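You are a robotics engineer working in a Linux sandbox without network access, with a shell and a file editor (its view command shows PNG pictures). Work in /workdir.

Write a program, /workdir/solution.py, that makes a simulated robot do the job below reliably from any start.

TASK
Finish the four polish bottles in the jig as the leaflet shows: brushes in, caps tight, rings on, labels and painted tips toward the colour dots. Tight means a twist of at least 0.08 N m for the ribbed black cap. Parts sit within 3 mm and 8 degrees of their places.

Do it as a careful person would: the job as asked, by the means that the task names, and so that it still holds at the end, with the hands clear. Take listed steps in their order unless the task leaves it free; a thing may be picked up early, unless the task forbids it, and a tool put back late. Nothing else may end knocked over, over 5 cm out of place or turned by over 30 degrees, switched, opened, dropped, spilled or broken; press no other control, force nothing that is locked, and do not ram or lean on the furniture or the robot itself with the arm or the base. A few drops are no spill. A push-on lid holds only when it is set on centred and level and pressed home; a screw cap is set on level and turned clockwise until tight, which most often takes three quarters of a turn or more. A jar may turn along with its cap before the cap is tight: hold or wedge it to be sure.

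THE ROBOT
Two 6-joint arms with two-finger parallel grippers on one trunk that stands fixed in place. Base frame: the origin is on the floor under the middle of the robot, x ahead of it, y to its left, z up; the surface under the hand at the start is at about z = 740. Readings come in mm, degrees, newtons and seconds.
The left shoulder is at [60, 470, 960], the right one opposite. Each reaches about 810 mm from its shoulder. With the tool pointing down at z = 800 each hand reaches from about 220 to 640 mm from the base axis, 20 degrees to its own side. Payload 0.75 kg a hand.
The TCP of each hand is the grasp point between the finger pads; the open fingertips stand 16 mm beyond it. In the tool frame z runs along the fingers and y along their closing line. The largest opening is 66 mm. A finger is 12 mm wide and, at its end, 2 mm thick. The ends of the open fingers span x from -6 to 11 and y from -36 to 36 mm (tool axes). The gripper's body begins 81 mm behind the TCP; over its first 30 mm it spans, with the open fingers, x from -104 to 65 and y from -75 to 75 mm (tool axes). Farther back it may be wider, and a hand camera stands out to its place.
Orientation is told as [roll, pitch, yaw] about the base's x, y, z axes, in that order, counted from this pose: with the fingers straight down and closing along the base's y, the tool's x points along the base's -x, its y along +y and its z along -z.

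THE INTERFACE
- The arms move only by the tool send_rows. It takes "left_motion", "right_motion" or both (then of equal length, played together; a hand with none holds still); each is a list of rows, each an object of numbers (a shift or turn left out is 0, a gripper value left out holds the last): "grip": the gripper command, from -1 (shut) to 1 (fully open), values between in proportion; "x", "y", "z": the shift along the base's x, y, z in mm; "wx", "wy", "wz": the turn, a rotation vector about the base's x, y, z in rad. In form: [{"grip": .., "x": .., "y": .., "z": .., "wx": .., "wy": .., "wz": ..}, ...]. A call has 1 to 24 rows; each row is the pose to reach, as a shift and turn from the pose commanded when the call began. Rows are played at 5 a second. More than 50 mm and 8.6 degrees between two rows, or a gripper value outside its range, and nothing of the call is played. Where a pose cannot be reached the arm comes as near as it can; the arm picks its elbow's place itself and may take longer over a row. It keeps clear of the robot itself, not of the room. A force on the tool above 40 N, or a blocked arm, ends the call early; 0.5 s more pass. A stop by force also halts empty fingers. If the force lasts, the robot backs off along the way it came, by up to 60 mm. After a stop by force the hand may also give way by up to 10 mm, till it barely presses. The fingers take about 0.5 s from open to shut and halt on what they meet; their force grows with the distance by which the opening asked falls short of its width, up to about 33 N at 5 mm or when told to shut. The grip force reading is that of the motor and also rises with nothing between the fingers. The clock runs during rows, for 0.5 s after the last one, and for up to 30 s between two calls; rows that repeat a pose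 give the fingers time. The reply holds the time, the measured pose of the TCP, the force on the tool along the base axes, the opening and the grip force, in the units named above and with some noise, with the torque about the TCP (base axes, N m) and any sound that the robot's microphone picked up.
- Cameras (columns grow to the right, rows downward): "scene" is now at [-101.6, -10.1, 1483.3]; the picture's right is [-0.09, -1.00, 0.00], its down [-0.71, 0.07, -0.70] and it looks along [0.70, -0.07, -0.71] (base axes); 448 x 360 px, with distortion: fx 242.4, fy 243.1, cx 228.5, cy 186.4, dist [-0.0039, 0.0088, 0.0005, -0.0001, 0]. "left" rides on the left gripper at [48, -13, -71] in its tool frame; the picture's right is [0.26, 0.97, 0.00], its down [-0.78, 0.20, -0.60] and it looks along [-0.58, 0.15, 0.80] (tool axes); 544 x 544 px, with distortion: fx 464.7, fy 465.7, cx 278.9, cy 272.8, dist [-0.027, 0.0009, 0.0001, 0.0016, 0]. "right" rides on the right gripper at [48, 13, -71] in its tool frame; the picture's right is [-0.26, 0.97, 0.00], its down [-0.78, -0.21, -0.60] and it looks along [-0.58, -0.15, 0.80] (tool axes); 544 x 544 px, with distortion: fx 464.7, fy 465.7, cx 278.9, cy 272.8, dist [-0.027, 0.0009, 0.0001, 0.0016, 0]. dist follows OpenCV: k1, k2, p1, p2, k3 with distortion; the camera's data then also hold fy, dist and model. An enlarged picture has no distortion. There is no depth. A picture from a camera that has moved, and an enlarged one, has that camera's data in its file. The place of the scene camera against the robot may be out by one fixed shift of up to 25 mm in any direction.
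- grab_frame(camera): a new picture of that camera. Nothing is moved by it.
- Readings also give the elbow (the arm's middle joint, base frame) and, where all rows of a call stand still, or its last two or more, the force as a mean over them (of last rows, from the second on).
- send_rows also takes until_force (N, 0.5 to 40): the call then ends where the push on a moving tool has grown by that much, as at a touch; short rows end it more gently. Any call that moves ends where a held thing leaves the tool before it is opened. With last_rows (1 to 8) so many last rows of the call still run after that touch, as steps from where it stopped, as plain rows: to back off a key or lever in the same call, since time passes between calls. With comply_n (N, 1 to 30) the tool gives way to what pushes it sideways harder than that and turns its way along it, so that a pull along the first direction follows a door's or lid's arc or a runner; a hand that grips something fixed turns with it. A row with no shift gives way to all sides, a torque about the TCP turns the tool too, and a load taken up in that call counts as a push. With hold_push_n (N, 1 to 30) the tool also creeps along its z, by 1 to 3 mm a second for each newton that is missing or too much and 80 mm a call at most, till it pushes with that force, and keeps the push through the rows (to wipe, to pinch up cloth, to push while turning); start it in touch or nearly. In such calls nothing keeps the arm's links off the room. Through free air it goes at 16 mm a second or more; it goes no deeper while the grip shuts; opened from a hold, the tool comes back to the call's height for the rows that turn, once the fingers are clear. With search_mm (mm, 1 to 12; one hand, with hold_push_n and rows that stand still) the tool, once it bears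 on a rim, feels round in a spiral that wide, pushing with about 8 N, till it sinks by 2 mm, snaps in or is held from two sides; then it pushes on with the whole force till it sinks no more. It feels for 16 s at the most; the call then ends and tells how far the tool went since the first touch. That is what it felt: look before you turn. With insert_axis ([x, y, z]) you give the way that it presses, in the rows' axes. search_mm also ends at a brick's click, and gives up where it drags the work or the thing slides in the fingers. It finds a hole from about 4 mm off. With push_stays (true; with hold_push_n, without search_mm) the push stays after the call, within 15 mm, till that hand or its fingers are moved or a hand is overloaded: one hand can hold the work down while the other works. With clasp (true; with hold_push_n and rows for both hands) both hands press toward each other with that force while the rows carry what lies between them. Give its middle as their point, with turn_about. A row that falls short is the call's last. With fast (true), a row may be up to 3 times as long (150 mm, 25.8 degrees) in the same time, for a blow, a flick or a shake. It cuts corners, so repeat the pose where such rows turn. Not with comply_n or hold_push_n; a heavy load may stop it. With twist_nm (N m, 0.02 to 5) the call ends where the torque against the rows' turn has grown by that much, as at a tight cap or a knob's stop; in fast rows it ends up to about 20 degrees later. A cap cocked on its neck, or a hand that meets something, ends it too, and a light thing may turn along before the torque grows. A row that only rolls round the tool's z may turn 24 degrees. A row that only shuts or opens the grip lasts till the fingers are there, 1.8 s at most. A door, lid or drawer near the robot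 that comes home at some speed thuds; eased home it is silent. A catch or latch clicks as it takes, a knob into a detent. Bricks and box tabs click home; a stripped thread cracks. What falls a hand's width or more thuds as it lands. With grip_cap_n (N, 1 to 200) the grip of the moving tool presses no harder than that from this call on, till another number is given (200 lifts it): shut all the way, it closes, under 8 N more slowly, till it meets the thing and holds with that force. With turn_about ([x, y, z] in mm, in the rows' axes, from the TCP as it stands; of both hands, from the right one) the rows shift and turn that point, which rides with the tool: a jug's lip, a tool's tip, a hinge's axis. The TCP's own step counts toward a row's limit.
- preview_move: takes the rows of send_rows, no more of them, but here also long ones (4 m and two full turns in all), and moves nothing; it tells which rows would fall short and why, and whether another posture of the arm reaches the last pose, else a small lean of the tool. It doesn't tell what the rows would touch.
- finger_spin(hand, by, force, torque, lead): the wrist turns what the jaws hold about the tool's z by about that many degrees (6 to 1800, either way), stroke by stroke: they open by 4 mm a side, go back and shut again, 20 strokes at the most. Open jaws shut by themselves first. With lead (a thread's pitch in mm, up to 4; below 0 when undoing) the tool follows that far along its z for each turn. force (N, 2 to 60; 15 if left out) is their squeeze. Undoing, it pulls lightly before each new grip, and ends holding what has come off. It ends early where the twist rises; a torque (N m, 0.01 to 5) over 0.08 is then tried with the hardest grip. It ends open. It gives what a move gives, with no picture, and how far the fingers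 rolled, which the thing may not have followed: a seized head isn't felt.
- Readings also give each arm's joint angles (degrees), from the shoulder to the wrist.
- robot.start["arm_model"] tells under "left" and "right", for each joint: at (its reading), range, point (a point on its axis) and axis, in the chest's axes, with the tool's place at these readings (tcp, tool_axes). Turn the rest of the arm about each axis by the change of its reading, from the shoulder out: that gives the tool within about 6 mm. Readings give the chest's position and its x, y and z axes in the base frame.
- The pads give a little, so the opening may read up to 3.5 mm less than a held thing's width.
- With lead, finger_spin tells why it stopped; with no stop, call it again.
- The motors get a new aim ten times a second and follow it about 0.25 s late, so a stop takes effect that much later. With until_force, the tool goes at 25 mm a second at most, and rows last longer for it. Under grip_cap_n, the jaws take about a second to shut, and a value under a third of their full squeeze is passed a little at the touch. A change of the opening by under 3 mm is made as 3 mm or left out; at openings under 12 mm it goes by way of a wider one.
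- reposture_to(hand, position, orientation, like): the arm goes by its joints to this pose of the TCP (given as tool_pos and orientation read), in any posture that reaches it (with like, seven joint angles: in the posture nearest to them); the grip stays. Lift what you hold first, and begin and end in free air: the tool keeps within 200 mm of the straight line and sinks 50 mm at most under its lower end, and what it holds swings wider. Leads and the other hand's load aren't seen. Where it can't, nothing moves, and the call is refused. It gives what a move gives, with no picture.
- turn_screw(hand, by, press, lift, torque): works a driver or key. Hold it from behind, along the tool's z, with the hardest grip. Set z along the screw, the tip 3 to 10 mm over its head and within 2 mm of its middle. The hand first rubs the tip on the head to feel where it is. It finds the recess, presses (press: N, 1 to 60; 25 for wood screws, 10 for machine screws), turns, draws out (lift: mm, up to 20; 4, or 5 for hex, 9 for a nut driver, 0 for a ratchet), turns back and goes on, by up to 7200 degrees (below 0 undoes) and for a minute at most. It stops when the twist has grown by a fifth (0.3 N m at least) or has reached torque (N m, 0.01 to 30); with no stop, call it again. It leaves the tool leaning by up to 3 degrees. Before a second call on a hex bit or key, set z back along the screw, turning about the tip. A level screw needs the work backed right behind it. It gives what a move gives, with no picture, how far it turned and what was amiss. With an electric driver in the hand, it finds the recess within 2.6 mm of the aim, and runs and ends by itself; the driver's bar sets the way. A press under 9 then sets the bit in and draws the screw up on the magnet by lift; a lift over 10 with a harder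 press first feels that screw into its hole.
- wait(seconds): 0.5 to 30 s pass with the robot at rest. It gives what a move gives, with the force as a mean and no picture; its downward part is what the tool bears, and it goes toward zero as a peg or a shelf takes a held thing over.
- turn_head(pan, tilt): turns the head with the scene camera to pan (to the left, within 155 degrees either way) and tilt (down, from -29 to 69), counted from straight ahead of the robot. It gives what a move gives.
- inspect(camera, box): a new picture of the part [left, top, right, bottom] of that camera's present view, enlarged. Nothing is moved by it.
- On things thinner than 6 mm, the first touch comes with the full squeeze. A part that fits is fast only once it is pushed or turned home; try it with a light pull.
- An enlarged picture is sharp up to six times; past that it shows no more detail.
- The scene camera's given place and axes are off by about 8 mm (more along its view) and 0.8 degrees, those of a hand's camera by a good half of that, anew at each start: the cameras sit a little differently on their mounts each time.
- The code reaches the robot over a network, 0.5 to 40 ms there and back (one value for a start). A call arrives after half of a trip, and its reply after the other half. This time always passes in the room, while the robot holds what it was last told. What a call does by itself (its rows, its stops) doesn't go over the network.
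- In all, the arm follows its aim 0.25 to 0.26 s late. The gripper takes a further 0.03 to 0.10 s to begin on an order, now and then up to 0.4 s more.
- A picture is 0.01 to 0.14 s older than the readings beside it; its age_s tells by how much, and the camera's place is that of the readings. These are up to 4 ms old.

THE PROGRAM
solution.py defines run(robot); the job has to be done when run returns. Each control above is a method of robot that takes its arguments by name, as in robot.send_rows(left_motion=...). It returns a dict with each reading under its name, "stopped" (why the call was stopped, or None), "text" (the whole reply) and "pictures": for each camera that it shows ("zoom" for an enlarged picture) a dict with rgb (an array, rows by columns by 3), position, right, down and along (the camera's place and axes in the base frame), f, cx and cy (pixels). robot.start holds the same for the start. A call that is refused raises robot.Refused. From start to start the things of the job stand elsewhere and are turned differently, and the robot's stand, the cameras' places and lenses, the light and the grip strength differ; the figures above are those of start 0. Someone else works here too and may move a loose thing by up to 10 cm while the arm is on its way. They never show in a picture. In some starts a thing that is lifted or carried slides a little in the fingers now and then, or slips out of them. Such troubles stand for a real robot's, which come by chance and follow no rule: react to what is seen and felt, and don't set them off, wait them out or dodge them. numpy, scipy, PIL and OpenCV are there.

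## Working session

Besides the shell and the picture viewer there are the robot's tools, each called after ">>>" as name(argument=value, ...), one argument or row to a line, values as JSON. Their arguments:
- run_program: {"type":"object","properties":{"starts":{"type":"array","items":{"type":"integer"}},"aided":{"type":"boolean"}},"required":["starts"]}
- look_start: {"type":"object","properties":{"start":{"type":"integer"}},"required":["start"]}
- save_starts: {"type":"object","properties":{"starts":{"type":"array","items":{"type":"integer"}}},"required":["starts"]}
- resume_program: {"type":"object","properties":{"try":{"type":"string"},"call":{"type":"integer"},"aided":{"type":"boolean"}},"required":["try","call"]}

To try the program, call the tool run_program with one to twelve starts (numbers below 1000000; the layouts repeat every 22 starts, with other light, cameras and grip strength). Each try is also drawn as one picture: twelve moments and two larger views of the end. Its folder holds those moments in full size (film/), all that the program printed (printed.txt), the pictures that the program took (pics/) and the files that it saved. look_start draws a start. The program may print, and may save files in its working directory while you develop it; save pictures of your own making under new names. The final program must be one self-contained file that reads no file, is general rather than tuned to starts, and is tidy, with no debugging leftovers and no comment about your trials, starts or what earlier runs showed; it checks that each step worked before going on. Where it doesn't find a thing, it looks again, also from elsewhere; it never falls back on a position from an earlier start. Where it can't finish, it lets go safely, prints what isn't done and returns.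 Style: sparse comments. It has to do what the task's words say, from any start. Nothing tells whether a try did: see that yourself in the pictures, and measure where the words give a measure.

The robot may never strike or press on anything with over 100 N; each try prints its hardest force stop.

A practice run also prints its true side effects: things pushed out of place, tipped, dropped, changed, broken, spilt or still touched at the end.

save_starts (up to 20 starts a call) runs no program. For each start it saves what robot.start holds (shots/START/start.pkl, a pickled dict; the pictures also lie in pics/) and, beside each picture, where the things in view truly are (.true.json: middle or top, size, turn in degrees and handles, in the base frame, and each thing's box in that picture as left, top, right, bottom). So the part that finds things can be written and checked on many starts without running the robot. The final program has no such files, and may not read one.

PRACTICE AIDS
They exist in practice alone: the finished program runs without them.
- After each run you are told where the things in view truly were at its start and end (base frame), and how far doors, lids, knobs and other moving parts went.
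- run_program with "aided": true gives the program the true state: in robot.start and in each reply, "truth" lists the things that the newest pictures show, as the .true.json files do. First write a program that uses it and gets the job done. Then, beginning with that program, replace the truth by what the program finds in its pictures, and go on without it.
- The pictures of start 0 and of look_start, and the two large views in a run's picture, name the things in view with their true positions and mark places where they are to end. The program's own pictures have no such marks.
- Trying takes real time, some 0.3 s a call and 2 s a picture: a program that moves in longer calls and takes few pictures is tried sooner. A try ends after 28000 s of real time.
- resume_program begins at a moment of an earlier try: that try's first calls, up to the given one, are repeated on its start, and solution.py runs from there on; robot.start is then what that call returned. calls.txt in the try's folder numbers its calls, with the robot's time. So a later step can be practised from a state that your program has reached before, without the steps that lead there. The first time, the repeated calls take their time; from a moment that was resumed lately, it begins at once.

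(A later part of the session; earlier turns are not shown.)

```bash
cd /workdir && ./sm 042 | head -80; ./ln 042_start114 150 200 | tail -60
```

```text
## 042_start108 picks 20 pulls 2 rocks 3/7 twists 0.27/107 0.21/107 0.31/107 0.30/107  heights 39.1 32.3 37.9 32.1 37.7 30.9 38.0 31.4 
[1271 1953s v127] END real 1030 cpu 68
## 042_start109 picks 21 pulls 2 rocks 5/13 twists 0.29/106 0.28/106 0.30/107 0.27/107  heights 38.5 31.5 38.6 30.4 38.0 31.6 37.8 31.6 
[1321 2060s v129] END real 1108 cpu 69
## 042_start110 picks 22 pulls 2 rocks 4/12 twists 0.31/107 0.35/107 0.37/107 0.38/107  heights 38.7 32.3 37.8 31.8 38.5 31.1 38.7 31.2 
[45 82s v24] survey missing [('cap', 'black', 1)]
[1253 1874s v137] TROUBLE advance ['ring', 2] the ring does not sit right
[1337 1999s v146] twirl 
[1341 2006s v147] END real 1043 cpu 71
## 042_start111 picks 21 pulls 3 rocks 3/19 twists 0.22/107 0.23/106 0.23/107 0.20/107  heights 38.9 31.4 38.8 31.2 38.7 32.1 38.8 32.2 
[1349 2034s v127] TROUBLE advance ['ring', 2] the ring does not sit right
[1403 2119s v136] twirl 
[1408 2133s v137] END real 1140 cpu 70
## 042_start112 picks 22 pulls 2 rocks 8/12 twists 0.31/108 0.24/107 0.28/107 0.33/107  heights 39.1 31.9 38.2 31.7 38.2 31.8 38.4 31.4 
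[208 391s v47] sight_load 0.66 n111 [-0.5 0.2 5.1 0. 0.5 0.2] SLID 
[618 996s v87] TROUBLE advance ['cap', 1] the cap has moved
[1141 1754s v114] sight_load 0.89 n110 [ 0.6 -0.1 0.2 -2.6 -0.1 8.6] SLID 
[1186 1822s v118] TROUBLE advance ['ring', 0] the ring does not sit right
[1206 1864s v124] sight_load 0.77 n81 [-0.9 -0.2 0.7 -0.3 -7.3 0.8] SLID 
[1358 2112s v140] twirl 
[1366 2127s v143] TROUBLE advance ['ring', 0] the ring does not sit right
[1385 2152s v147] twirl 
[1395 2174s v150] END real 1121 cpu 75
## 042_start113 picks 20 pulls 3 rocks 7/16 twists 0.28/108 0.30/107 0.23/107 0.27/107  heights 38.5 31.5 38.7 32.2 37.9 31.2 38.5 31.6 
[1348 2051s v132] END real 1078 cpu 69
## 042_start114 picks 2 pulls 4 rocks 0/0 twists  heights 
[146 255s v39] == secure [] real 131
[195 369s v47] CRASH Traceback (most recent call last):
ValueError: cannot convert float NaN to integer
## 042_start115 picks 20 pulls 3 rocks 5/8 twists 0.27/107 0.21/106 0.31/107 0.28/107  heights 38.3 31.3 38.1 32.3 37.8 31.8 38.6 31.9 
[248 456s v52] sight_load 0.73 n106 [ 0.2 -0. 10. 0.6 0.8 -0.1] SLID 
[285 518s v58] sight_load 0.70 n111 [ 0. 0.1 4.9 -0. 1.2 -0.2] SLID 
[453 794s v82] TROUBLE advance ['cap', 0] the cap has moved
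[1293 2036s v134] END real 1077 cpu 69
[153 274s v42] locate pin-bottle (480.5,286.5,773.2) yaw -171 tilt 0.3 views 3 oriented True [([485.0, 290.0, 772.0], -171.0, 0)]
[153 274s v42] plan pin-bottle left final True cost 3.0 w 28.0 open 44 tilt 27/27 to (359.3,-90.6,773.0) yaw 103 tilt 0.0
[162 298s v43] grasp pin-bottle (480.9,286.7,773.5) yaw -171 tilt 0.2 opening 27.2 held [-0.29 -0. 0.49]
[167 315s v44] sight_load 0.81 n112 [-0.1 0. 0.4 0.1 0. 0. ] 
[179 330s v44] lower short -0.1 miss [-0.6 0.6 0.1 0.1 -0.3 0.1] F [-5.4, 8.3, 12.6]
[187 349s v45] confirm OK pin-bottle 0 [([367.0, -88.0, 773.0], 103.0, 0)] jig [([344.0, 18.0, 752.0], 103.0, 0)]
[194 367s v47] locate tea-bottle (573.3,416.0,754.1) yaw 94 tilt 89.9 views 2 oriented True [([577.0, 419.0, 754.0], -106.0, 90)]
[194 367s v47] plan tea-bottle left final False cost 8.1 w 28.0 open 44 tilt 45/45 to (320.0,265.0,764.0) yaw 126 tilt 0.0
[195 369s v47] CRASH Traceback (most recent call last):
```

```bash
cd /workdir && wc -l src/* && cat src/00_base.py src/10_shapes.py src/30_arm.py
```

```text
   175 src/00_base.py
   186 src/10_shapes.py
   241 src/20_vision.py
   261 src/25_find.py
   292 src/30_arm.py
    92 src/40_space.py
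   229 src/45_grasps.py
   347 src/50_bench.py
   560 src/60_job.py
  2383 total
"""Finish four polish bottles in the jig: bottles, brushes, caps, rings.

Lengths are in mm, angles in degrees, poses are 4 x 4 matrices in the base frame.
"""
import functools
import itertools
import os

for _name in ("OMP_NUM_THREADS", "OPENBLAS_NUM_THREADS"):
    os.environ.setdefault(_name, "1")

import cv2
import numpy as np
from scipy.linalg import block_diag
from scipy.spatial import ConvexHull
from scipy.spatial.transform import Rotation

cv2.setNumThreads(1)

TABLE = 740.0
COLOURS = ("pink", "teal", "purple", "orange")
X, Y, Z = np.eye(3)


class Trouble(Exception):
    """A step did not work and has to be planned again."""


# ---------------------------------------------------------------- geometry

def norm(v):
    return np.linalg.norm(v, axis=-1)


def unit(v):
    return v / np.maximum(norm(v), 1e-9)[..., None]


def turn(vec):
    return cv2.Rodrigues(np.radians(np.asarray(vec, float)))[0]


def turn_of(R):
    return np.degrees(Rotation.from_matrix(R).as_rotvec())


def angle(a, b):
    return np.degrees(np.arccos(np.clip(np.sum(unit(a) * unit(b), -1), -1, 1)))


def heading(v):
    return np.degrees(np.arctan2(v[..., 1], v[..., 0]))


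def wrap(a, period=360):
    return (a + period / 2) % period - period / 2


def pose(p=(0, 0, 0), R=None):
    T = np.eye(4)
    T[:3, 3] = p
    if R is not None:
        T[:3, :3] = R
    return T


def flat(x, y, z, yaw):
    return pose((x, y, z), turn(Z * yaw))


def inv(T):
    return pose(-T[:3, :3].T @ T[:3, 3], T[:3, :3].T)


def apply(T, points):
    return np.asarray(points, float) @ T[:3, :3].T + T[:3, 3]


def shifted(T, d):
    T = T.copy()
    T[..., :3, 3] += d
    return T


def moved(T, step, about=None):
    """T after a shift step[:3] and a turn step[3:] about a point."""
    about = T[:3, 3] if about is None else about
    R = turn(step[3:])
    return pose(R @ (T[:3, 3] - about) + about + step[:3], R @ T[:3, :3])


def gap(A, B, about=None):
    """The step that takes B to A."""
    about = B[:3, 3] if about is None else about
    D = A @ inv(B)
    return np.r_[apply(D, about) - about, turn_of(D[:3, :3])]


def screws(axes, through, about):
    """Motion of a point for one degree about each axis, as columns."""
    axes = np.asarray(axes, float)
    return np.hstack([np.radians(np.cross(axes, about - np.asarray(through))), axes]).T


def slides(axes):
    axes = np.asarray(axes, float)
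    return np.hstack([axes, 0 * axes]).T


def frame_with_z(z, x_hint=X):
    z = unit(np.asarray(z, float))
    x = x_hint - z * (x_hint @ z)
    x = unit(x if norm(x) > 1e-3 else np.cross(Y, z))
    return np.stack([x, np.cross(z, x), z], 1)


def grid(*axes):
    return np.stack(np.meshgrid(*axes, indexing="ij"), -1).reshape(-1, len(axes)).astype(float)


def spread(*sigmas):
    return np.diag(np.square(np.array(sigmas, float)))


# -------------------------------------------------------------- kinematics

DOWN = np.diag([-1.0, 1.0, -1.0])
UPPER_ARM = np.array([59.55, 0.0, 300.0])
FOREARM, HAND = 300.0, 199.7
JOINT_LOW = np.array([-170, -35, 24, -100, 14, -166.0])
JOINT_HIGH = np.array([170, 67, 170, 100, 119, 166.0])


def chain(q):
    """Tool pose, joint places and joint axes, counted from the shoulder."""
    R1 = turn(Z * q[0])
    R2 = R1 @ turn(Y * q[1])
    R3 = R2 @ turn(Y * q[2])
    R4 = R3 @ turn(Z * q[3])
    R5 = R4 @ turn(Y * q[4])
    R6 = R5 @ turn(Z * q[5])
    elbow = R2 @ UPPER_ARM
    wrist = elbow + FOREARM * R3[:, 2]
    places = np.array([0 * Z, 0 * Z, elbow, wrist, wrist, wrist])
    axes = np.array([Z, R1[:, 1], R1[:, 1], R3[:, 2], R4[:, 1], R5[:, 2]])
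    return pose(wrist + HAND * R6[:, 2], R6), places, axes


def joints_for(T):
    """Joint angles for one or many tool poses; NaN where out of reach."""
    R = T[..., :3, :3]
    w = T[..., :3, 3] - HAND * R[..., 2]
    a = norm(UPPER_ARM)
    c = (norm(w) ** 2 - a * a - FOREARM ** 2) / (2 * a * FOREARM)
    bend = np.arccos(np.where(np.abs(c) <= 1, c, np.nan))
    crank = np.arctan2(UPPER_ARM[0], UPPER_ARM[2])
    q0 = np.arctan2(w[..., 1], w[..., 0])
    q1 = (np.arctan2(norm(w[..., :2]), w[..., 2]) - crank
          - np.arctan2(FOREARM * np.sin(bend), a + FOREARM * np.cos(bend)))
    q2 = bend + crank
    c0, s0, c1, s1 = np.cos(q0), np.sin(q0), np.cos(q1 + q2), np.sin(q1 + q2)
    M = np.stack([np.stack([c0 * c1, s0 * c1, -s1], -1), np.stack([-s0, c0, 0 * c0], -1),
                  np.stack([c0 * s1, s0 * s1, c1], -1)], -2) @ R
    return np.degrees(np.stack([q0, q1, q2, np.arctan2(M[..., 1, 2], M[..., 0, 2]),
                                np.arccos(np.clip(M[..., 2, 2], -1, 1)),
                                np.arctan2(M[..., 2, 1], -M[..., 2, 0])], -1))


def within_limits(q):
    return np.all((q >= JOINT_LOW) & (q <= JOINT_HIGH), -1)


def aim(azimuth, tilt=0.0, roll=0.0):
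    """Tool axes that lean from straight down toward an azimuth."""
    return turn(Z * azimuth) @ turn(-Y * tilt) @ DOWN @ turn(Z * roll)


# ------------------------------------------------------------------ shapes

def circle(r, z, n=32, centre=(0, 0)):
    a = np.arange(n) * 2 * np.pi / n
    return np.stack([centre[0] + r * np.cos(a), centre[1] + r * np.sin(a), np.full(n, float(z))], 1)


def lathe(*profile):
    return np.vstack([circle(r, z) for r, z in profile])


def block(xs, ys, zs, rounding=0.0):
    if not rounding:
        return grid(xs, ys, zs)
    lats = np.radians([0, 30, 60, 90])
    ball = np.vstack([circle(np.cos(a), np.sin(a), 16)[:5] for a in lats])
    sides = grid(*[(-1, 1)] * 3)
    cores = grid(xs, ys, zs) - rounding * sides
    return np.unique(np.round(cores[:, None] + rounding * ball * sides[:, None], 3).reshape(-1, 3), axis=0)


def skin(xs, ys, zs, step):
    points = grid(*[np.linspace(a, b, int((b - a) / step) + 2) for a, b in (xs, ys, zs)])
    return points[np.any((points == points.min(0)) | (points == points.max(0)), 1)]


FACETS = unit(np.vstack([circle(1, 0, 16), circle(1, 1, 8), circle(1, -1, 8), Z, -Z]))


class Solid:
    """A convex piece: its corner points, its bounding planes and its tone. A rooted one has no underside."""

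    def __init__(self, points, tone=None, traced=True, rooted=False):
        self.points, self.tone, self.traced = np.asarray(points, float), tone, traced
        own = ConvexHull(self.points).equations[:, :3] if len(points) <= 16 else np.zeros((0, 3))
        self.normals = np.unique(np.round(np.vstack([own, FACETS]), 4), axis=0)
        self.normals = self.normals[(self.normals[:, 2] > -0.1) | (not rooted)]
        self.extent = (self.points @ self.normals.T).max(0)
        self.centre = (self.points.min(0) + self.points.max(0)) / 2
        self.radius = norm(self.points - self.centre).max()

    def distance(self, points):
        return (points @ self.normals.T - self.extent).max(-1)

    def surface(self, step=5.0):
        """Points spread over its faces."""
        spans = zip(self.points.min(0), self.points.max(0))
        rays = skin(*spans, step) - self.points.mean(0)
        slope = np.maximum(rays @ self.normals.T, 1e-9)
        return self.points.mean(0) + rays * ((self.extent - self.points.mean(0) @ self.normals.T) / slope).min(1)[:, None]

    def entry(self, origin, rays, grow=0.0):
        """How far along each ray it enters the solid; infinite if it misses."""
        slope = rays @ self.normals.T
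        at = (self.extent + grow - origin @ self.normals.T) / np.where(np.abs(slope) < 1e-9, 1e-9, slope)
        enter = np.where(slope < 0, at, 0).max(-1)
        return np.where(enter < np.where(slope >= 0, at, np.inf).min(-1), enter, np.inf)


class Mark:
    """A closed line on a face, with the tone to its left; a bore's rim shows only through its window."""

    def __init__(self, points, facing=Z, tone=None, step=2.0, window=None):
        points = np.asarray(points, float)
        sides = np.roll(points, -1, 0) - points
        counts = np.maximum(1, np.round(norm(sides) / step)).astype(int)
        self.points = np.vstack([p + s * ((np.arange(n) + 0.5) / n)[:, None]
                                 for p, s, n in zip(points, sides, counts)])
        self.along = np.repeat(unit(sides), counts, 0)
        self.facing, self.tone, self.window = np.asarray(facing, float), tone, window


class Shape:
    """Solids and marks, with the attitudes in which the thing may be found."""

    def __init__(self, name, solids, marks=(), step=1.5, attitudes=()):
        self.name, self.solids, self.marks, self.step = name, solids, list(marks), step
        self.attitudes, self.tone = attitudes, solids[0].tone
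        self.points = np.vstack([s.points for s in solids])
        self.radius = norm(self.points).max()
        self.surface = np.vstack([solid.surface() for solid in solids]) if len(attitudes) else self.points


class Body:
    """A shape with its pose and the covariance of that pose."""

    def __init__(self, shape, T, cov=None):
        self.shape, self.T = shape, T
        self.cov = spread(5, 5, 5, 5, 5, 5) if cov is None else cov

    @property
    def at(self):
        return self.T[:3, 3]


def square(x, y, a, b, z):
    return [(x - a, y - b, z), (x + a, y - b, z), (x + a, y + b, z), (x - a, y + b, z)]


JIG_TOP = TABLE + 25
POCKET_DEPTH = 16.0
POCKETS = np.array([((i - 1.5) * 72, 3, 0) for i in range(4)])
BOTTLE_SEATS = POCKETS + Z * (24 - POCKET_DEPTH)
SEATS = {"bottle": 0.0, "brush": 11.4, "cap": 38.0, "ring": 17.0}
DOTS = POCKETS + (-18, -26, 0)
JIG = Shape("jig", [Solid(block((-150, 150), (-33, 33), (-25, 0)), traced=False, rooted=True)],
            [Mark(square(0, 0, 150, 33, 0), step=5)]
            + [Mark(square(x, y, 14.85, 14.85, 0), step=3.3) for x, y, _ in POCKETS]
            + [Mark(circle(6.9, 0, 20, dot), tone=colour) for dot, colour in zip(DOTS, COLOURS)])


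def attitudes(*groups):
    return np.array([turn(Z * azimuth) @ turn(Y * tilt) @ turn(Z * spin)
                     for tilts, azimuths, spins in groups for tilt, azimuth, spin in grid(tilts, azimuths, spins)])


def around(step, end=360):
    return np.arange(0, end, step)


BOTTLE_ATTITUDES = attitudes(([0], around(10, 90), [0]), ([90], around(12), [0]),
                             ([22, 48, 70], around(20), [0, 30, 60]))
RING_ATTITUDES = attitudes(([0, 180], around(15), [0]), ([25], around(60), around(20)),
                           ([90], around(20), [-70, 70]))
LABEL = np.array([(-10, -14.2, -6.6), (10, -14.2, -6.6), (10, -14.2, 7.4), (-10, -14.2, 7.4)])


def bottle(colour, labelled=False):
    """The label is on its -y face."""
    solids = [Solid(block((-14, 14), (-14, 14), (-24, 12), 3), colour), Solid(lathe((6.2, 12.5), (6.2, 24)), "white")]
    marks = [Mark(circle(4.2, 24, 16))] + [Mark(LABEL, -Y, "white")] * labelled
    return Shape("bottle", solids, marks, attitudes=BOTTLE_ATTITUDES)


def ring(colour):
    """The painted tip points along -y."""
    edge = ((5.4, -14), (6.3, -16.5), (6.8, -20), (6.5, -29), (5.1, -32.4), (2.7, -35.2), (0.6, -36.6), (0, -14))
    nail = [(side * x, y, 5.4 - 3.4 * (x / 6.8) ** 2) for x, y in edge for side in (-1, 1)]
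    marks = [Mark(circle(10.9, z)[::-1], tone=colour, window=(10.9, -z)) for z in (-5, 5)]
    return Shape("ring", [Solid(lathe((14, -5), (14, 5)), colour), Solid(nail, colour)], marks,
                 attitudes=RING_ATTITUDES)


CAP = Shape("cap", [Solid(lathe((9.9, -18), (9.9, 15.4), (8.9, 18)), "black")],
            [Mark(circle(8.9, 18, 16)), Mark(circle(6.6, -18, 16)[::-1], -Z, "black")],
            attitudes=attitudes(([0], [0], [0]), ([90], around(10, 180), [0]), ([68], around(20), [0])))
BRUSH = Shape("brush", [Solid(lathe((4.5, 14.1), (4.5, 25), (3.75, 26)), "white"),
                        Solid(lathe((6, 12.6), (6, 14.1)), "white"),
                        Solid(lathe((3.7, 12.6), (3.7, 9.6), (1.5, 5.6)), "white"),
                        Solid(lathe((1.5, 5.6), (1.5, -14.4)), "white"),
                        Solid(lathe((1.5, -14.4), (2.4, -22.7), (1.5, -26)), "black")],
              step=1.0, attitudes=attitudes(([85], around(8), [0])))
BRISTLES = Z * -20.5
BOTTLE_BOARD = Shape("board", [Solid(block((-135, 135), (-75, 75), (-8, 0), 1), "wood", rooted=True)], step=6)
BRUSH_BOARD = Shape("board", [Solid(block((-135, 135), (-70, 70), (-8, 0), 1), "wood", rooted=True),
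                              Solid(block((-125, 125), (21, 51), (0, 42)), "wood", traced=False)],
                    [Mark(square(0, 36, 125, 15, 42), step=6)], step=6)
RACK_HOLES = np.array([(x, 36, 29.4) for x in (-99, -33, 33, 99)])


def finger(side, opening):
    h = opening / 2
    corners = np.vstack([grid((-1.6, 8.4), (h, h + 1.8), (16,)), grid((-28.6, 28), (h + 7.5,), (-60,)),
                         grid((-25, 23.6), (h + 35.3,), (-60,))])
    return corners * (1, side, 1)


def fingers(opening):
    return Shape("fingers", [Solid(finger(side, opening), "black") for side in (-1, 1)])


HAND_BODY = np.vstack([skin((-30, 30), (-78, 78), (-105, -78), 24), skin((40, 68), (-27, 27), (-100, -70), 24),
                       skin((-115, -30), (-27, 27), (-145, -100), 30), circle(42, -150, 8), circle(42, -210, 8)])


def finger_points(opening):
    points = []
    for side in (-1, 1):
        tip, root = finger(side, opening).reshape(2, 2, 2, 3)
        root = root.swapaxes(0, 1)
        for z in (16, 11, 6, 0, -7, -15, -24, -35, -48, -60):
            back, front = tip + (root - tip) * (16 - z) / 76
            points += [back + (front - back) * k for k in np.linspace(0, 1, 4)]
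    return np.vstack(points)


# ------------------------------------------------------- cameras and arms

def picture_pose(picture):
    axes = np.array([picture[name] for name in ("right", "down", "along")], float).T
    return pose(picture["position"], Rotation.from_matrix(axes).as_matrix())


class Camera:
    """Subclasses tell where it is, given the errors found so far."""

    def __init__(self, robot, name, sigmas):
        self.robot, self.name, self.sigmas = robot, name, np.array(sigmas, float)
        self.errors, self.cov = np.zeros(len(sigmas)), np.diag(self.sigmas ** 2)
        self.lens = robot.start["pictures"][name]
        self.size = np.array(self.lens["rgb"].shape[1::-1])
        self.balance, self.q = white_balance(self.lens["rgb"]), None

    def screens(self):
        return []

    def pixel(self, point):
        p = apply(inv(self.place(self.q)), point)
        return self.lens["f"] * p[..., :2] / np.maximum(p[..., 2:], 1) + (self.lens["cx"], self.lens["cy"])

    def look(self, at=None, span=None):
        """The whole view, or the part of it that shows a ball of that radius."""
        corner, size = np.zeros(2), self.size
        if at is not None:
            depth = max(apply(inv(self.place(self.q)), at)[2], 1)
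            size = self.size * np.clip(2 * span * self.lens["f"] / depth / self.size.min(), 1 / 6, 1)
            corner = np.clip(self.pixel(at) - size / 2, 0, self.size - size)
        box = [int(v) for v in np.round(np.r_[corner, corner + size])]
        picture = self.robot.inspect(camera=self.name, box=box)["pictures"]["zoom"]
        view = View(picture["rgb"] * self.balance, picture["f"], (picture["cx"], picture["cy"]),
                    self.place(self.q), self.screens(), self.slop)
        view.camera, view.q = self, self.q
        return view

    def doubt(self, q, about):
        """Covariance of the pose that a thing at that place seems to have."""
        J = self.jacobian(q, about)
        return J @ self.cov @ J.T + self.jitter(q, about)

    def jitter(self, q, about):
        J = np.hstack([slides(np.eye(3)), screws(np.eye(3), self.place(q)[:3, 3], about)])
        return J @ spread(0.4, 0.4, 0.4, *[self.wobble] * 3) @ J.T


class Head(Camera):
    wobble, slop = 0.02, 4.0

    def __init__(self, robot):
        super().__init__(robot, "scene", [15, 15, 15, 0.8, 0.8, 0.8])
        self.given = picture_pose(self.lens)

    def place(self, q):
        return moved(self.given, self.errors)

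    def jacobian(self, q, about):
        return np.hstack([slides(np.eye(3)), screws(np.eye(3), self.place(q)[:3, 3], about)])


PAD = np.array([3.4, 0.0, 12.0])
FRICTION = np.array([0.27, 0.68, 0.42, 0.12, 0.15, 0.27])
RUN_UP = np.array([0.4, 1.2, 0.6, 1.0, 1.2, 0.8])
GIVE = np.array([0.0, 0.16, 0.15, 0.75, 0.35, 0.0])


def sag(q):
    """How far the command has to lead each joint to bear the arm's weight."""
    T, places, axes = chain(q)
    links = ((1, 0.8, places[2] / 2), (2, 0.7, (places[2] + places[3]) / 2),
             (5, 0.9, places[3] + 90 * T[:3, 2] - 5 * T[:3, 0]))
    lean = np.cross(Z, axes)
    return GIVE * 9.81e-3 * sum(mass * np.sum((centre - places) * lean, 1) * (np.arange(6) <= last)
                                for last, mass, centre in links)


class Arm(Camera):
    """Its errors: six joint offsets, a shift of the shoulder, a step of the camera on its mount."""
    wobble, slop = 0.15, 1.5

    def __init__(self, robot, name):
        super().__init__(robot, name, [1.5, 1.5, 1.5, 3, 3, 3, 6, 6, 4, 4, 4, 4, 0.5, 0.5, 0.5])
        self.side = 1 if name == "left" else -1
        self.shoulder = np.array([60.0, 470.0 * self.side, 960.0])
        self.read(robot.start)
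        self.slack, self.grip, self.sighted = np.zeros(6), 1.0, False
        self.load = self.held = None
        self.order, self.spindle = self.lead(self.q), 0 * Z
        axes = self.nominal(self.q)[:3, :3].T @ picture_pose(self.lens)[:3, :3]
        self.given = pose((48.05, -12.72 * self.side, -70.95), axes)

    def read(self, reply):
        R = Rotation.from_euler("xyz", reply[self.name + "_orientation"], degrees=True).as_matrix() @ DOWN
        q = joints_for(pose(np.array(reply[self.name + "_tool_pos"]) - self.shoulder, R))
        told = np.array(reply[self.name + "_joint angles"])[[0, 1, 3, 4, 5, 6]]
        told = told * ((-1, 1, 1, -1, 1, -1) if self.side > 0 else 1)
        self.q = q if np.all(np.abs(q - told) < 1.5) else told
        self.opening = reply[self.name + "_opening"]
        self.force, self.twist = reply[self.name + "_contact_force"], reply[self.name + "_moment"][2]
        self.stopped = reply.get("stopped")

    def nominal(self, q):
        return shifted(chain(q)[0], self.shoulder)

    def lead(self, q):
        return self.nominal(q + sag(q) + FRICTION * self.slack)

    def tool(self, q=None):
        return shifted(self.nominal((self.q if q is None else q) + self.errors[:6]), self.errors[6:9])

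    def joints(self, T):
        """NaN where out of reach, or where the elbow would swing out to the side, toward the wall."""
        q = joints_for(shifted(T, -self.shoulder - self.errors[6:9])) - self.errors[:6]
        swing, lean = np.radians(q[..., :1]), np.radians(q[..., 1:2])
        outward = self.side * np.sin(swing) * (UPPER_ARM[0] * np.cos(lean) + UPPER_ARM[2] * np.sin(lean))
        return np.where(outward < 55, q, np.nan)

    def mount(self):
        return moved(self.given, self.errors[9:])

    def place(self, q):
        return self.tool(q) @ self.mount()

    def jacobian(self, q, about):
        T, places, axes = chain(q + self.errors[:6])
        return np.hstack([screws(axes, places + self.shoulder + self.errors[6:9], about), slides(np.eye(3)),
                          slides(T[:3, :3].T), screws(T[:3, :3].T, self.place(q)[:3, 3], about)])

    def screens(self):
        return [Body(fingers(self.opening), self.tool())]

    def dropped(self):
        return self.load is not None and self.opening < 3

    def play(self, orders, grips=None, **options):
        """Sends commanded poses, split up as far as the limits on rows ask."""
        rows, last = [], self.order
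        for i, order in enumerate(orders):
            step = gap(order, last)
            count = int(max(norm(step[:3]) / 48, norm(step[3:]) / 8.3)) + 1
            rows += [(moved(last, step * k / count), self.grip if grips is None else grips[i])
                     for k in range(1, count + 1)]
            last = order
        for first in range(0, len(rows), 24):
            batch = rows[first:first + 24]
            steps = [gap(order, self.order) * np.r_[1, 1, 1, [np.pi / 180] * 3] for order, _ in batch]
            motion = [dict(zip(("x", "y", "z", "wx", "wy", "wz", "grip"), map(float, (*step, grip))))
                      for step, (_, grip) in zip(steps, batch)]
            try:
                self.read(self.robot.send_rows(**{self.name + "_motion": motion}, **options))
            except self.robot.Refused as refusal:
                raise Trouble(f"a move was refused: {refusal}")
            self.order, self.grip = batch[-1]
            if self.stopped:
                self.slack = np.zeros(6)
                self.order, self.spindle = self.lead(self.q), 0.1 * Z
                return False
        return True

    def anchor(self):
        """Reckons the commanded pose anew after a free move. The spindle averages what such moves tell of its z axis."""
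        order = self.lead(self.q)
        self.order, self.spindle = order, 0.95 * order[:3, :3].T @ self.order[:3, :3] @ self.spindle + Z

    def follow(self, path, free=True, hold=1, **options):
        """Runs through joint angles, leading each joint by its friction and its sag."""
        orders, last = [], self.q
        for q in path:
            slack = np.where(np.abs(q - last) > 0.02, np.sign(q - last), self.slack)
            reverses, self.slack = any(slack[:3] != self.slack[:3]), slack
            orders += [self.lead(last)] * (reverses and not orders) + [self.lead(q)]
            last = q
        done = self.play(orders + orders[-1:] * hold, **options)
        if self.dropped():
            raise Trouble(f"the {self.load.kind} has slipped out")
        if free and done:
            self.anchor()
        return done

    def line(self, T, pace=8.0, **options):
        """Moves the tool straight to a pose, by that many millimetres a row."""
        start = self.tool()
        step = gap(T, start)
        shares = np.linspace(0, 1, int(max(norm(step[:3]) / pace, norm(step[3:]) / 5)) + 2)[1:]
        path = self.joints(np.array([moved(start, step * share) for share in shares]))
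        path = path[np.isfinite(path).all(1)]
        if len(path) < 0.6 * len(shares):
            raise Trouble("out of reach")
        return self.follow(path, **options)

    def miss(self, T, point=PAD):
        return gap(T, self.tool(), apply(self.tool(), point))

    def push(self):
        """By how many millimetres the command lies lower than the last free move has needed."""
        return self.lead(self.q)[2, 3] - self.order[2, 3]

    def nudge(self, step, point=PAD, rows=1):
        about = apply(self.order, point)
        return self.play([moved(self.order, step * (k + 1) / rows, about) for k in range(rows)])

    def roll(self, by, pace=8.0, sink=0.0, **options):
        """Turns the last joint alone; clockwise from above for a hand that points down."""
        step = np.r_[-Z * sink, self.order[:3, :3] @ unit(self.spindle) * by]
        count = int(abs(by) / pace + 0.99)
        return self.play([moved(self.order, step * (k + 1) / count) for k in range(count)], **options)

    def settle(self, T, point=PAD, onward=-Z, within=0.6, tries=5):
        """Runs up to a pose, each joint from the side on which it will go on, till friction leaves little miss."""
        trend = self.joints(shifted(T, onward * 15)) - self.joints(T)
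        self.slack, mark = np.where(trend < -0.05, -1.0, 1.0), T
        for count in range(tries):
            q = self.joints(mark)
            if not np.isfinite(q).all():
                raise Trouble("out of reach")
            path = [q - self.slack * (RUN_UP + 2 * FRICTION)] * 2 + [q - self.slack * RUN_UP * k for k in (0.6, 0.3, 0, 0)]
            if not self.play([self.lead(q) for q in path]):
                raise Trouble("the hand met something")
            miss = self.miss(T, point)
            if norm(np.cross(miss[:3], onward)) < within * (1 + 0.15 * count) and norm(miss[:3]) < 2.5:
                break
            mark = moved(mark, miss * (0.6, 0.6, 0.6, 0.3, 0.3, 0.3), apply(mark, point))
        self.anchor()

    def sweep(self, *corners, pace=40.0):
        """Joint angles along a path through the corners, easing in and out."""
        corners = np.array([self.q, *corners])
        lengths = np.max(np.abs(np.diff(corners, axis=0)) * (10, 10, 7, 5, 5, 5), 1) + 1e-6
        run = np.r_[0, np.cumsum(lengths)]
        count = int(run[-1] / pace + 2)
        pace_of = np.minimum(1, np.minimum(np.arange(count) + 1, count - np.arange(count) - 0.6) / 2.5)
        at = np.cumsum(pace_of) / pace_of.sum() * run[-1]
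        return np.stack([np.interp(at, run, corners[:, j]) for j in range(6)], 1)

    def set_opening(self, opening, hold=3, **options):
        self.play([self.order] * (1 + hold), [np.clip(opening / 33 - 1, -1, 1)] * (1 + hold), **options)


class Calibration:
    """Finds the errors of arms and cameras from pictures of the fingers and of flat things."""

    def __init__(self, cameras):
        self.cameras, self.sightings, self.places, self.marks = cameras, [], [], {}

    def mark(self, body):
        """From now on the body counts as a landmark that lies at a new place."""
        self.marks[body] = len(self.places)
        self.places.append(body.T)

    def add(self, view, fit, body=None):
        """Takes in a fit of a landmark or, with none given, of the fingers."""
        rough = 0.8 if fit.shape.name == "board" else 0.15
        cov = np.linalg.inv(fit.info + np.eye(6) * 1e-4) + spread(rough, rough, rough, 0.1, 0.1, 0.1)
        seen = inv(view.T) @ fit.T
        self.sightings.append((view.camera, view.q, seen, cov, self.marks.get(body)))
        self.solve()
        view.renew()
        fit.T = view.T @ seen
        if body:
            body.T = self.places[self.marks[body]]

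    def solve(self):
        ends = np.cumsum([0] + [len(camera.errors) for camera in self.cameras])
        spans = {camera: slice(a, b) for camera, a, b in zip(self.cameras, ends, ends[1:])}
        sigmas = np.concatenate([camera.sigmas for camera in self.cameras] + [[1e3] * 3] * len(self.places))
        level = np.eye(6)[:, [0, 1, 5]]
        for _ in range(3):
            H = np.diag(sigmas ** -2.0)
            g = H @ np.concatenate([camera.errors for camera in self.cameras] + [np.zeros(3)] * len(self.places))
            for camera, q, seen, cov, index in self.sightings:
                seen = camera.place(q) @ seen
                about = seen[:3, 3]
                J = np.zeros((6, len(sigmas)))
                J[:, spans[camera]] = camera.jacobian(q, about)
                if index is None:
                    J[:, spans[camera]][:, :9] = 0
                    miss = -gap(camera.tool(q), seen)
                else:
                    J[:, ends[-1] + 3 * index:][:, :3] = -level
                    miss, cov = -gap(self.places[index], seen), cov + camera.jitter(q, about)
                W = np.linalg.inv(cov)
                W /= np.sqrt(1 + miss @ W @ miss / 12)
                H += J.T @ W @ J
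                g += J.T @ W @ miss
            step = -np.linalg.solve(H, g)
            for camera, span in spans.items():
                camera.errors, camera.cov = camera.errors + step[span], np.linalg.inv(H[span, span])
            self.places = [moved(T, level @ d) for T, d in zip(self.places, step[ends[-1]:].reshape(-1, 3))]
```

```bash
cd /workdir && cat src/40_space.py src/45_grasps.py
```

```text
# ---------------------------------------------------------------- free space

def fixture(*spans):
    return Body(Shape("fixture", [Solid(block(*spans))]), np.eye(4))


STAND = fixture((-200, 188), (-700, 700), (700, 838))
CLUTTER = fixture((200, 800), (-500, 520), (700, 802))


def distances(points, bodies, far=30.0, floor=TABLE):
    """How far each point is from the table and the bodies, counted up to a limit."""
    cloud = points.reshape(-1, 3)
    d = np.minimum(cloud[:, 2] - floor, far)
    x, y, z = np.ascontiguousarray(cloud.T)
    for body in bodies:
        for solid in body.shape.solids:
            corners = apply(body.T, solid.points)
            low, high = corners.min(0) - far, corners.max(0) + far
            near = np.flatnonzero((z < high[2]) & (x > low[0]) & (x < high[0]) & (y > low[1]) & (y < high[1]))
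            if len(near):
                d[near] = np.minimum(d[near], solid.distance(apply(inv(body.T), cloud[near])))
    return d.reshape(points.shape[:-1])


def carried(poses, points):
    return points @ np.swapaxes(poses[..., :3, :3], -1, -2) + poses[..., None, :3, 3]


def room(poses, points, bodies, far=30.0):
    """For each tool pose, the least distance of the points that ride on it."""
    return np.concatenate([distances(carried(poses[i:i + 200], points), bodies, far).min(-1)
                           for i in range(0, len(poses), 200)] + [[]])


def poses_from(places, axes):
    T = np.zeros(np.broadcast_shapes(places.shape[:-1], axes.shape[:-2]) + (4, 4))
    T[..., :3, :3], T[..., :3, 3], T[..., 3, 3] = axes, places, 1
    return T


def raised(arm, q, height):
    """Joint angles with the tool that much higher, drawn in as far as the reach asks."""
    T = arm.tool(q)
    inward = -unit((T[:3, 3] - HAND * T[:3, 2] - arm.shoulder) * (1, 1, 0))
    for pull in (0, 4, 10, 20, 40):
        up = arm.joints(shifted(T, Z * height + inward * pull))
        if within_limits(up):
            return up
    return q - np.degrees(height / 550) * np.eye(6)[1]


def route(arm, goal, points, groups, margin=22.0):
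    """Corners of a low path to the joint angles that keeps clear of each group of bodies."""
    def rooms(poses):
        return np.array([room(poses, points, bodies) for bodies in groups])

    start, end = rooms(np.array([arm.tool(), arm.tool(goal)])).T[..., None] - 2
    heights = sorted(itertools.product((0, 25, 55, 90, 140), repeat=2), key=lambda h: max(h) + sum(h))
    best = (-np.inf, None)
    for first, second in heights:
        corners = np.array([arm.q, raised(arm, arm.q, first), raised(arm, goal, second), goal])
        legs = [np.linspace(a, b, int(np.abs(b - a).max() / 2) + 2) for a, b in zip(corners, corners[1:])]
        poses = np.array([arm.tool(q) for q in np.vstack(legs)])
        run = np.r_[0, np.cumsum(norm(np.diff(carried(poses, circle(36, 16, 4)), axis=0)).max(1))]
        wanted = np.minimum(np.minimum(start + 0.25 * run, end + 0.25 * (run[-1] - run)), margin)
        upright = np.r_[np.ones(len(legs[0])), np.zeros(len(legs[1])), np.ones(len(legs[2]))] > 0
        wanted[:, upright] = np.minimum(np.minimum(start, end), 6)
        spare = np.min(rooms(poses) - wanted)
        if spare >= 0:
            return corners[1:]
        best = max(best, (spare, corners[1:]), key=lambda option: option[0])
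    if best[0] < -12:
        raise Trouble("no clear path")
    return best[1]


POSTURES = np.array([aim(azimuth, tilt, roll) for tilt in (0, 12, 24, 36, 48, 58)
                     for azimuth in range(0, 360, 20 if tilt else 360) for roll in range(-180, 180, 20)])


def viewpoints(arm, at, distance):
    """Joint angles, tool poses and camera places from which a point shows between the fingers."""
    mount = arm.mount()
    sight = mount[:3, :3] @ unit(np.array([0, -0.12, 1]))
    eyes = at - distance * POSTURES @ sight
    poses = poses_from(eyes - POSTURES @ mount[:3, 3], POSTURES)
    q = arm.joints(poses)
    keep = within_limits(q) & (np.abs(q[:, 3]) < 70) & (eyes[:, 2] > at[2] + 0.35 * distance)
    return q[keep], poses[keep], eyes[keep]


# ------------------------------------------------------------------ grasps

TILTS = np.arange(-135, 136, 9)
HOVER = 50.0


def pinches(shape, closings, width, holds):
    """Tool poses in the thing's frame for each closing line and each (contact, depth, cost)."""
    axes = np.array([turn(y * tilt) @ np.stack([np.cross(y, z), y, z], 1)
                     for y in closings for z in [X if abs(y[2]) > 0.5 else -Z]
                     for tilt in (around(9) if abs(y[2]) > 0.5 else TILTS)])
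    found = []
    for contact, depth, cost in holds:
        tools = poses_from(np.array(contact) - axes @ (PAD[0], 0, depth), axes)
        points = carried(tools, finger_points(width + 1.5))
        clear = np.min([solid.distance(points).min(1) for solid in shape.solids], 0) > 0
        found.append((tools[clear], np.full(clear.sum(), width), np.full(clear.sum(), float(cost))))
    return found


@functools.cache
def grasps(kind):
    """Tool poses in the part's frame, the widths that they hold and how much they are to be avoided."""
    def level(*azimuths):
        return [turn(Z * azimuth) @ X for azimuth in azimuths]

    if kind == "bottle":
        shape = bottle(None)
        found = (pinches(shape, level(*around(90)), 28.0, [(Z * 3, 9.5, 0), (Z * -3, 8, 0.2), (Z * 5, 12, 0.6)])
                 + pinches(shape, level(*around(15)), 12.4, [(Z * 18.5, 12, 2.0)])
                 + pinches(shape, (Z, -Z), 48.0, [(Z * 0, 9, 1.0)]))
    elif kind == "cap":
        found = (pinches(CAP, level(*around(15)), 19.8, [(Z * 5, 7, 0), (Z * 2, 11, 0.3)])
                 + pinches(CAP, (Z, -Z), 36.0, [(Z * 0, 10, 1.0)]))
    elif kind == "ring":
        found = [grasp for azimuth in range(-48, 49, 12) for grasp in pinches(
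            ring(None), level(azimuth, azimuth + 180), 28.0,
            [(Z * 0, 12.7, abs(azimuth) / 70), (Z * 1.5, 13, 0.5 + abs(azimuth) / 70), (Z * 2.5, 14, 1.2 + abs(azimuth) / 70)])]
        found += pinches(ring(None), (Y, -Y), 50.6, [((0, -11.3, 4), 10.5, 5.0)])
    else:
        found = pinches(BRUSH, level(*around(15)), 9.0, [(Z * 20.5, 11.5, 0), (Z * 21.5, 13, 0.4), (Z * 21, 14.5, 1.5)])
        for tools, _, costs in found:
            costs += 3.5 * (tools[:, 2, 0] > 0.2)  # the head would hide the stem from the hand's camera
    return tuple(np.concatenate(column) for column in zip(*found))


def hand_points(opening):
    return np.vstack([finger_points(opening), HAND_BODY])


def hull(points):
    return points[ConvexHull(points).vertices]


def hemmed(tools, costs, bodies):
    """The costs of tool poses, raised where the back of the hand comes near something."""
    ok = np.isfinite(costs)
    spare = room(tools[ok], HAND_BODY[::3], bodies, 20)
    costs[ok] += np.where(spare < 6, np.inf, 2 * ramp(spare, 20, 6))
    return costs


def strain(arm, tools, rise=25.0):
    """How awkward tool poses are; infinite if they, or those somewhat above, are out of reach."""
    q, above = arm.joints(tools), arm.joints(shifted(tools, Z * np.array(rise)[..., None]))
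    spare = np.minimum(q - JOINT_LOW, JOINT_HIGH - q)
    tilt = angle(tools[..., :3, 2], -Z)
    cost = (ramp(spare, 15, 0).sum(-1) + 2 * ramp(above[..., 2], 38, 24) + (tilt / 50) ** 2
            + ramp(tools[..., 2, 0], 0, -0.7) + np.abs(q[..., 5]) / 400 + np.abs(q[..., 3]) / 90)
    ok = within_limits(q) & within_limits(above) & (tilt < 75)
    ok[ok] = (tools[ok][:, 2, :3] @ hull(hand_points(20)).T).min(1) + tools[ok][:, 2, 3] > TABLE + 1
    return np.where(ok, cost, np.inf)


def blindness(arm, tools):
    """How badly the hand's camera looks down on what the fingers hold."""
    slant = angle(tools[..., :3, :3] @ (arm.mount()[:3, 3] - PAD), Z)
    return np.where(slant > 62, np.inf, 2 * ramp(slant, 42, 62))


def crowding(tool, width, bodies, back):
    """The best opening for coming to a pose from that far back, and how tight it is; infinite if it hits."""
    best = (np.inf, None)
    poses = np.array([tool] + [shifted(tool, Z * 5 + back * share) for share in (0, 0.3, 0.6, 1)])
    for extra in (16, 8):
        opening = min(width + extra, 66)
        d = distances(carried(poses, hand_points(opening)), bodies, 12)
        if d.min() > 0.5:
            fine = len(finger_points(opening))
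            cost = 1.5 * ramp(d[1:, :fine].min(), 5.5, 0) + 2 * ramp(d[:, fine:].min(), 12, 0) + 0.8 * (extra < 10)
            best = min(best, (cost, opening), key=lambda option: option[0])
            if cost < 0.8:
                break
    return best


def resting(part, spot, R):
    T = pose((*spot, 0), R)
    return shifted(T, Z * (TABLE - apply(T, part.shape.points)[:, 2].min()))


def stages(part, spots):
    """Poses in which a part can be put down for a new grasp."""
    kinds = [np.eye(3)] * (part.kind != "brush")
    if part.kind == "brush" or (part.kind != "ring" and part.T[2, 2] < 0.7):
        lowest = min(range(4), key=lambda k: quarter(part.T, k)[2, 0])
        kinds.append(turn(Y * 90) @ turn(Z * -90 * lowest))
    return np.array([resting(part, spot, turn(Z * yaw) @ R) for spot in spots for R in kinds for yaw in around(18)])


class Move:
    """One grasp and the pose to which it carries the part."""

    def __init__(self, arm, reach, grasp, width, opening, target, final, cost):
        self.arm, self.reach, self.grasp, self.width, self.opening = arm, reach, grasp, width, opening
        self.target, self.final, self.cost = target, final, cost


def plan_move(arm, part, goals, spots, bodies, rise, slant=0.0, direct=True):
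    """The first move of the cheapest way to one of the goals, or None. The grasp may be askew by the slant."""
    tools, widths, flaws = grasps(part.kind)
    askew = [np.eye(4)] if not slant else [inv(part.T) @ moved(part.T, np.r_[0, 0, 0, axis * slant])
                                           for axis in (X, -X, Y, -Y, Z, -Z)]
    targets = np.concatenate([goals, stages(part, spots).reshape(-1, 4, 4)])
    final = np.arange(len(targets)) < len(goals)
    poses = targets[:, None] @ tools
    placing = hemmed(poses, strain(arm, poses, np.where(final, HOVER, 25)[:, None]) * np.where(final, 1.5, 0.7)[:, None], bodies)
    placing[final] += blindness(arm, poses[final])
    onward = np.where(final, 0, np.inf)
    for _ in range(2):
        onward[~final] = (placing[~final] + flaws + (placing + onward[:, None]).min(0)).min(1) + 2.5
    if not direct:
        onward[final] = np.inf
    placing = placing + onward[:, None]
    picking = strain(arm, part.T @ np.array(askew)[:, None] @ tools, rise) + flaws
    total = picking + placing.min(0)
    best = None
    for variant, i in zip(*np.unravel_index(np.argsort(total, axis=None)[:500], total.shape)):
        if total[variant, i] >= (best.cost if best else np.inf):
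            break
        reach = askew[variant] @ tools[i]
        tool = part.T @ reach
        tight, opening = crowding(tool, widths[i] + slant / 3, bodies, -tool[:3, 2] * 40)
        for k in np.argsort(placing[:, i])[:6 * (opening is not None)]:
            cost = picking[variant, i] + tight + placing[k, i]
            if cost < (best.cost if best else np.inf):
                cost += crowding(targets[k] @ tools[i], widths[i] - 6, bodies, Z * 40)[0]
            if cost < (best.cost if best else np.inf):
                best = Move(arm, reach, tools[i], widths[i], opening, targets[k], final[k], cost)
    return best


# ------------------------------------------------------- drawing the jig near

SHOULDERS = np.array([(60, 470), (60, -470)])
JIG_RIM = np.vstack([grid(np.linspace(-150, 150, 9), (-33, 33)), grid((-150, 150), (0,))])


def plane(states, points):
    """Points of the jig for states of x, y and yaw in radians."""
    c, s = np.cos(states[..., None, 2]), np.sin(states[..., None, 2])
    x, y = points[..., 0], points[..., 1]
    return np.stack([c * x - s * y, s * x + c * y], -1) + states[..., None, :2]


def state_of(T):
    return np.r_[T[:2, 3], np.radians(heading(T[:3, 0]))]


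def remoteness(states):
    """By how many millimetres the jig misses a place where the arms can work upright over all its pockets."""
    pockets = plane(states, POCKETS)
    reach = norm(pockets[..., None, :] - SHOULDERS)
    return (np.maximum(reach.min(-1).max(-1) - 555, 0) + np.maximum(reach.max((-1, -2)) - 645, 0)
            + np.maximum(305 - pockets[..., 0].min(-1), 0))


def dragged(states, pins, ends, spin_radius, steps=10):
    """The states through which the jig slides while a pin in it is drawn straight to a point."""
    track = []
    for left in range(steps, 0, -1):
        arm = plane(states, pins[:, None])[:, 0] - states[:, :2]
        step = (ends - states[:, :2] - arm) / left
        shift = ((spin_radius ** 2 * step + arm * np.sum(arm * step, 1, keepdims=True))
                 / (spin_radius ** 2 + np.sum(arm ** 2, 1, keepdims=True)))
        states = states + np.c_[shift, (arm[:, 0] * shift[:, 1] - arm[:, 1] * shift[:, 0]) / spin_radius ** 2]
        track.append(states)
    return np.array(track)


def plan_pull(T, slots, bodies):
    """The first of the pulls that bring the jig near: the arm's number, the pocket and where it is drawn to."""
    taken = np.ones((300, 400), np.uint8)
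    for body in bodies:
        for solid in body.shape.solids:
            stamp(taken, (apply(body.T, solid.points)[:, 1::-1] + (600, 0)) / 3, 0)
    free = cv2.distanceTransform(taken, cv2.DIST_L2, 3) * 3

    def clearance(states):
        cells = np.int32((plane(states, JIG_RIM) + (0, 600)) / 3 + 0.5)
        return free[np.clip(cells[..., 0], 0, 299), np.clip(cells[..., 1], 0, 399)].min(-1)

    steps = np.vstack([circle(length, 0, 24) for length in (30, 55, 85, 120, 160, 200)])[:, :2]
    states, spent, firsts, best = state_of(T)[None], np.zeros(1), None, (np.inf, None)
    for _ in range(4):
        parent, slot, step = np.int32(grid(range(len(states)), slots, range(len(steps)))).T
        starts = plane(states[parent], POCKETS[slot, None])[:, 0]
        ends = starts + steps[step]
        reach = np.maximum(*(norm(points[:, None] - SHOULDERS) for points in (starts, ends)))
        keep = (reach.min(1) < 650) & (starts[:, 0] > 222) & (ends[:, 0] > 250) & (ends[:, 0] < 580)
        parent, slot, step, ends, reach = (column[keep] for column in (parent, slot, step, ends, reach))
        tracks = np.array([dragged(states[parent], POCKETS[slot], ends, radius) for radius in (80, 110)])
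        squeeze = np.maximum(np.minimum(clearance(states)[parent], 18) - clearance(tracks), 0).mean(1).max(0)
        spent = (spent[parent] + 12 + 0.04 * norm(steps[step]) + 12 * squeeze + 0.3 * np.maximum(reach.min(1) - 600, 0)
                 + 40 * np.abs(tracks[0, -1, :, 2] - tracks[1, -1, :, 2]))
        firsts = np.c_[reach.argmin(1), slot, ends] if firsts is None else firsts[parent]
        states = tracks[:, -1].mean(0)
        total = spent + 1.5 * remoteness(states)
        _, distinct = np.unique(np.round(states[np.argsort(total)] / (35, 35, 0.3)), axis=0, return_index=True)
        beam = np.argsort(total)[np.sort(distinct)[:30]]
        if not len(beam):
            break
        best = min(best, (total[beam[0]], firsts[beam[0]]), key=lambda option: option[0])
        states, spent, firsts = states[beam], spent[beam], firsts[beam]
    if best[1] is None:
        raise Trouble("the jig is out of reach")
    return int(best[1][0]), int(best[1][1]), best[1][2:]
```

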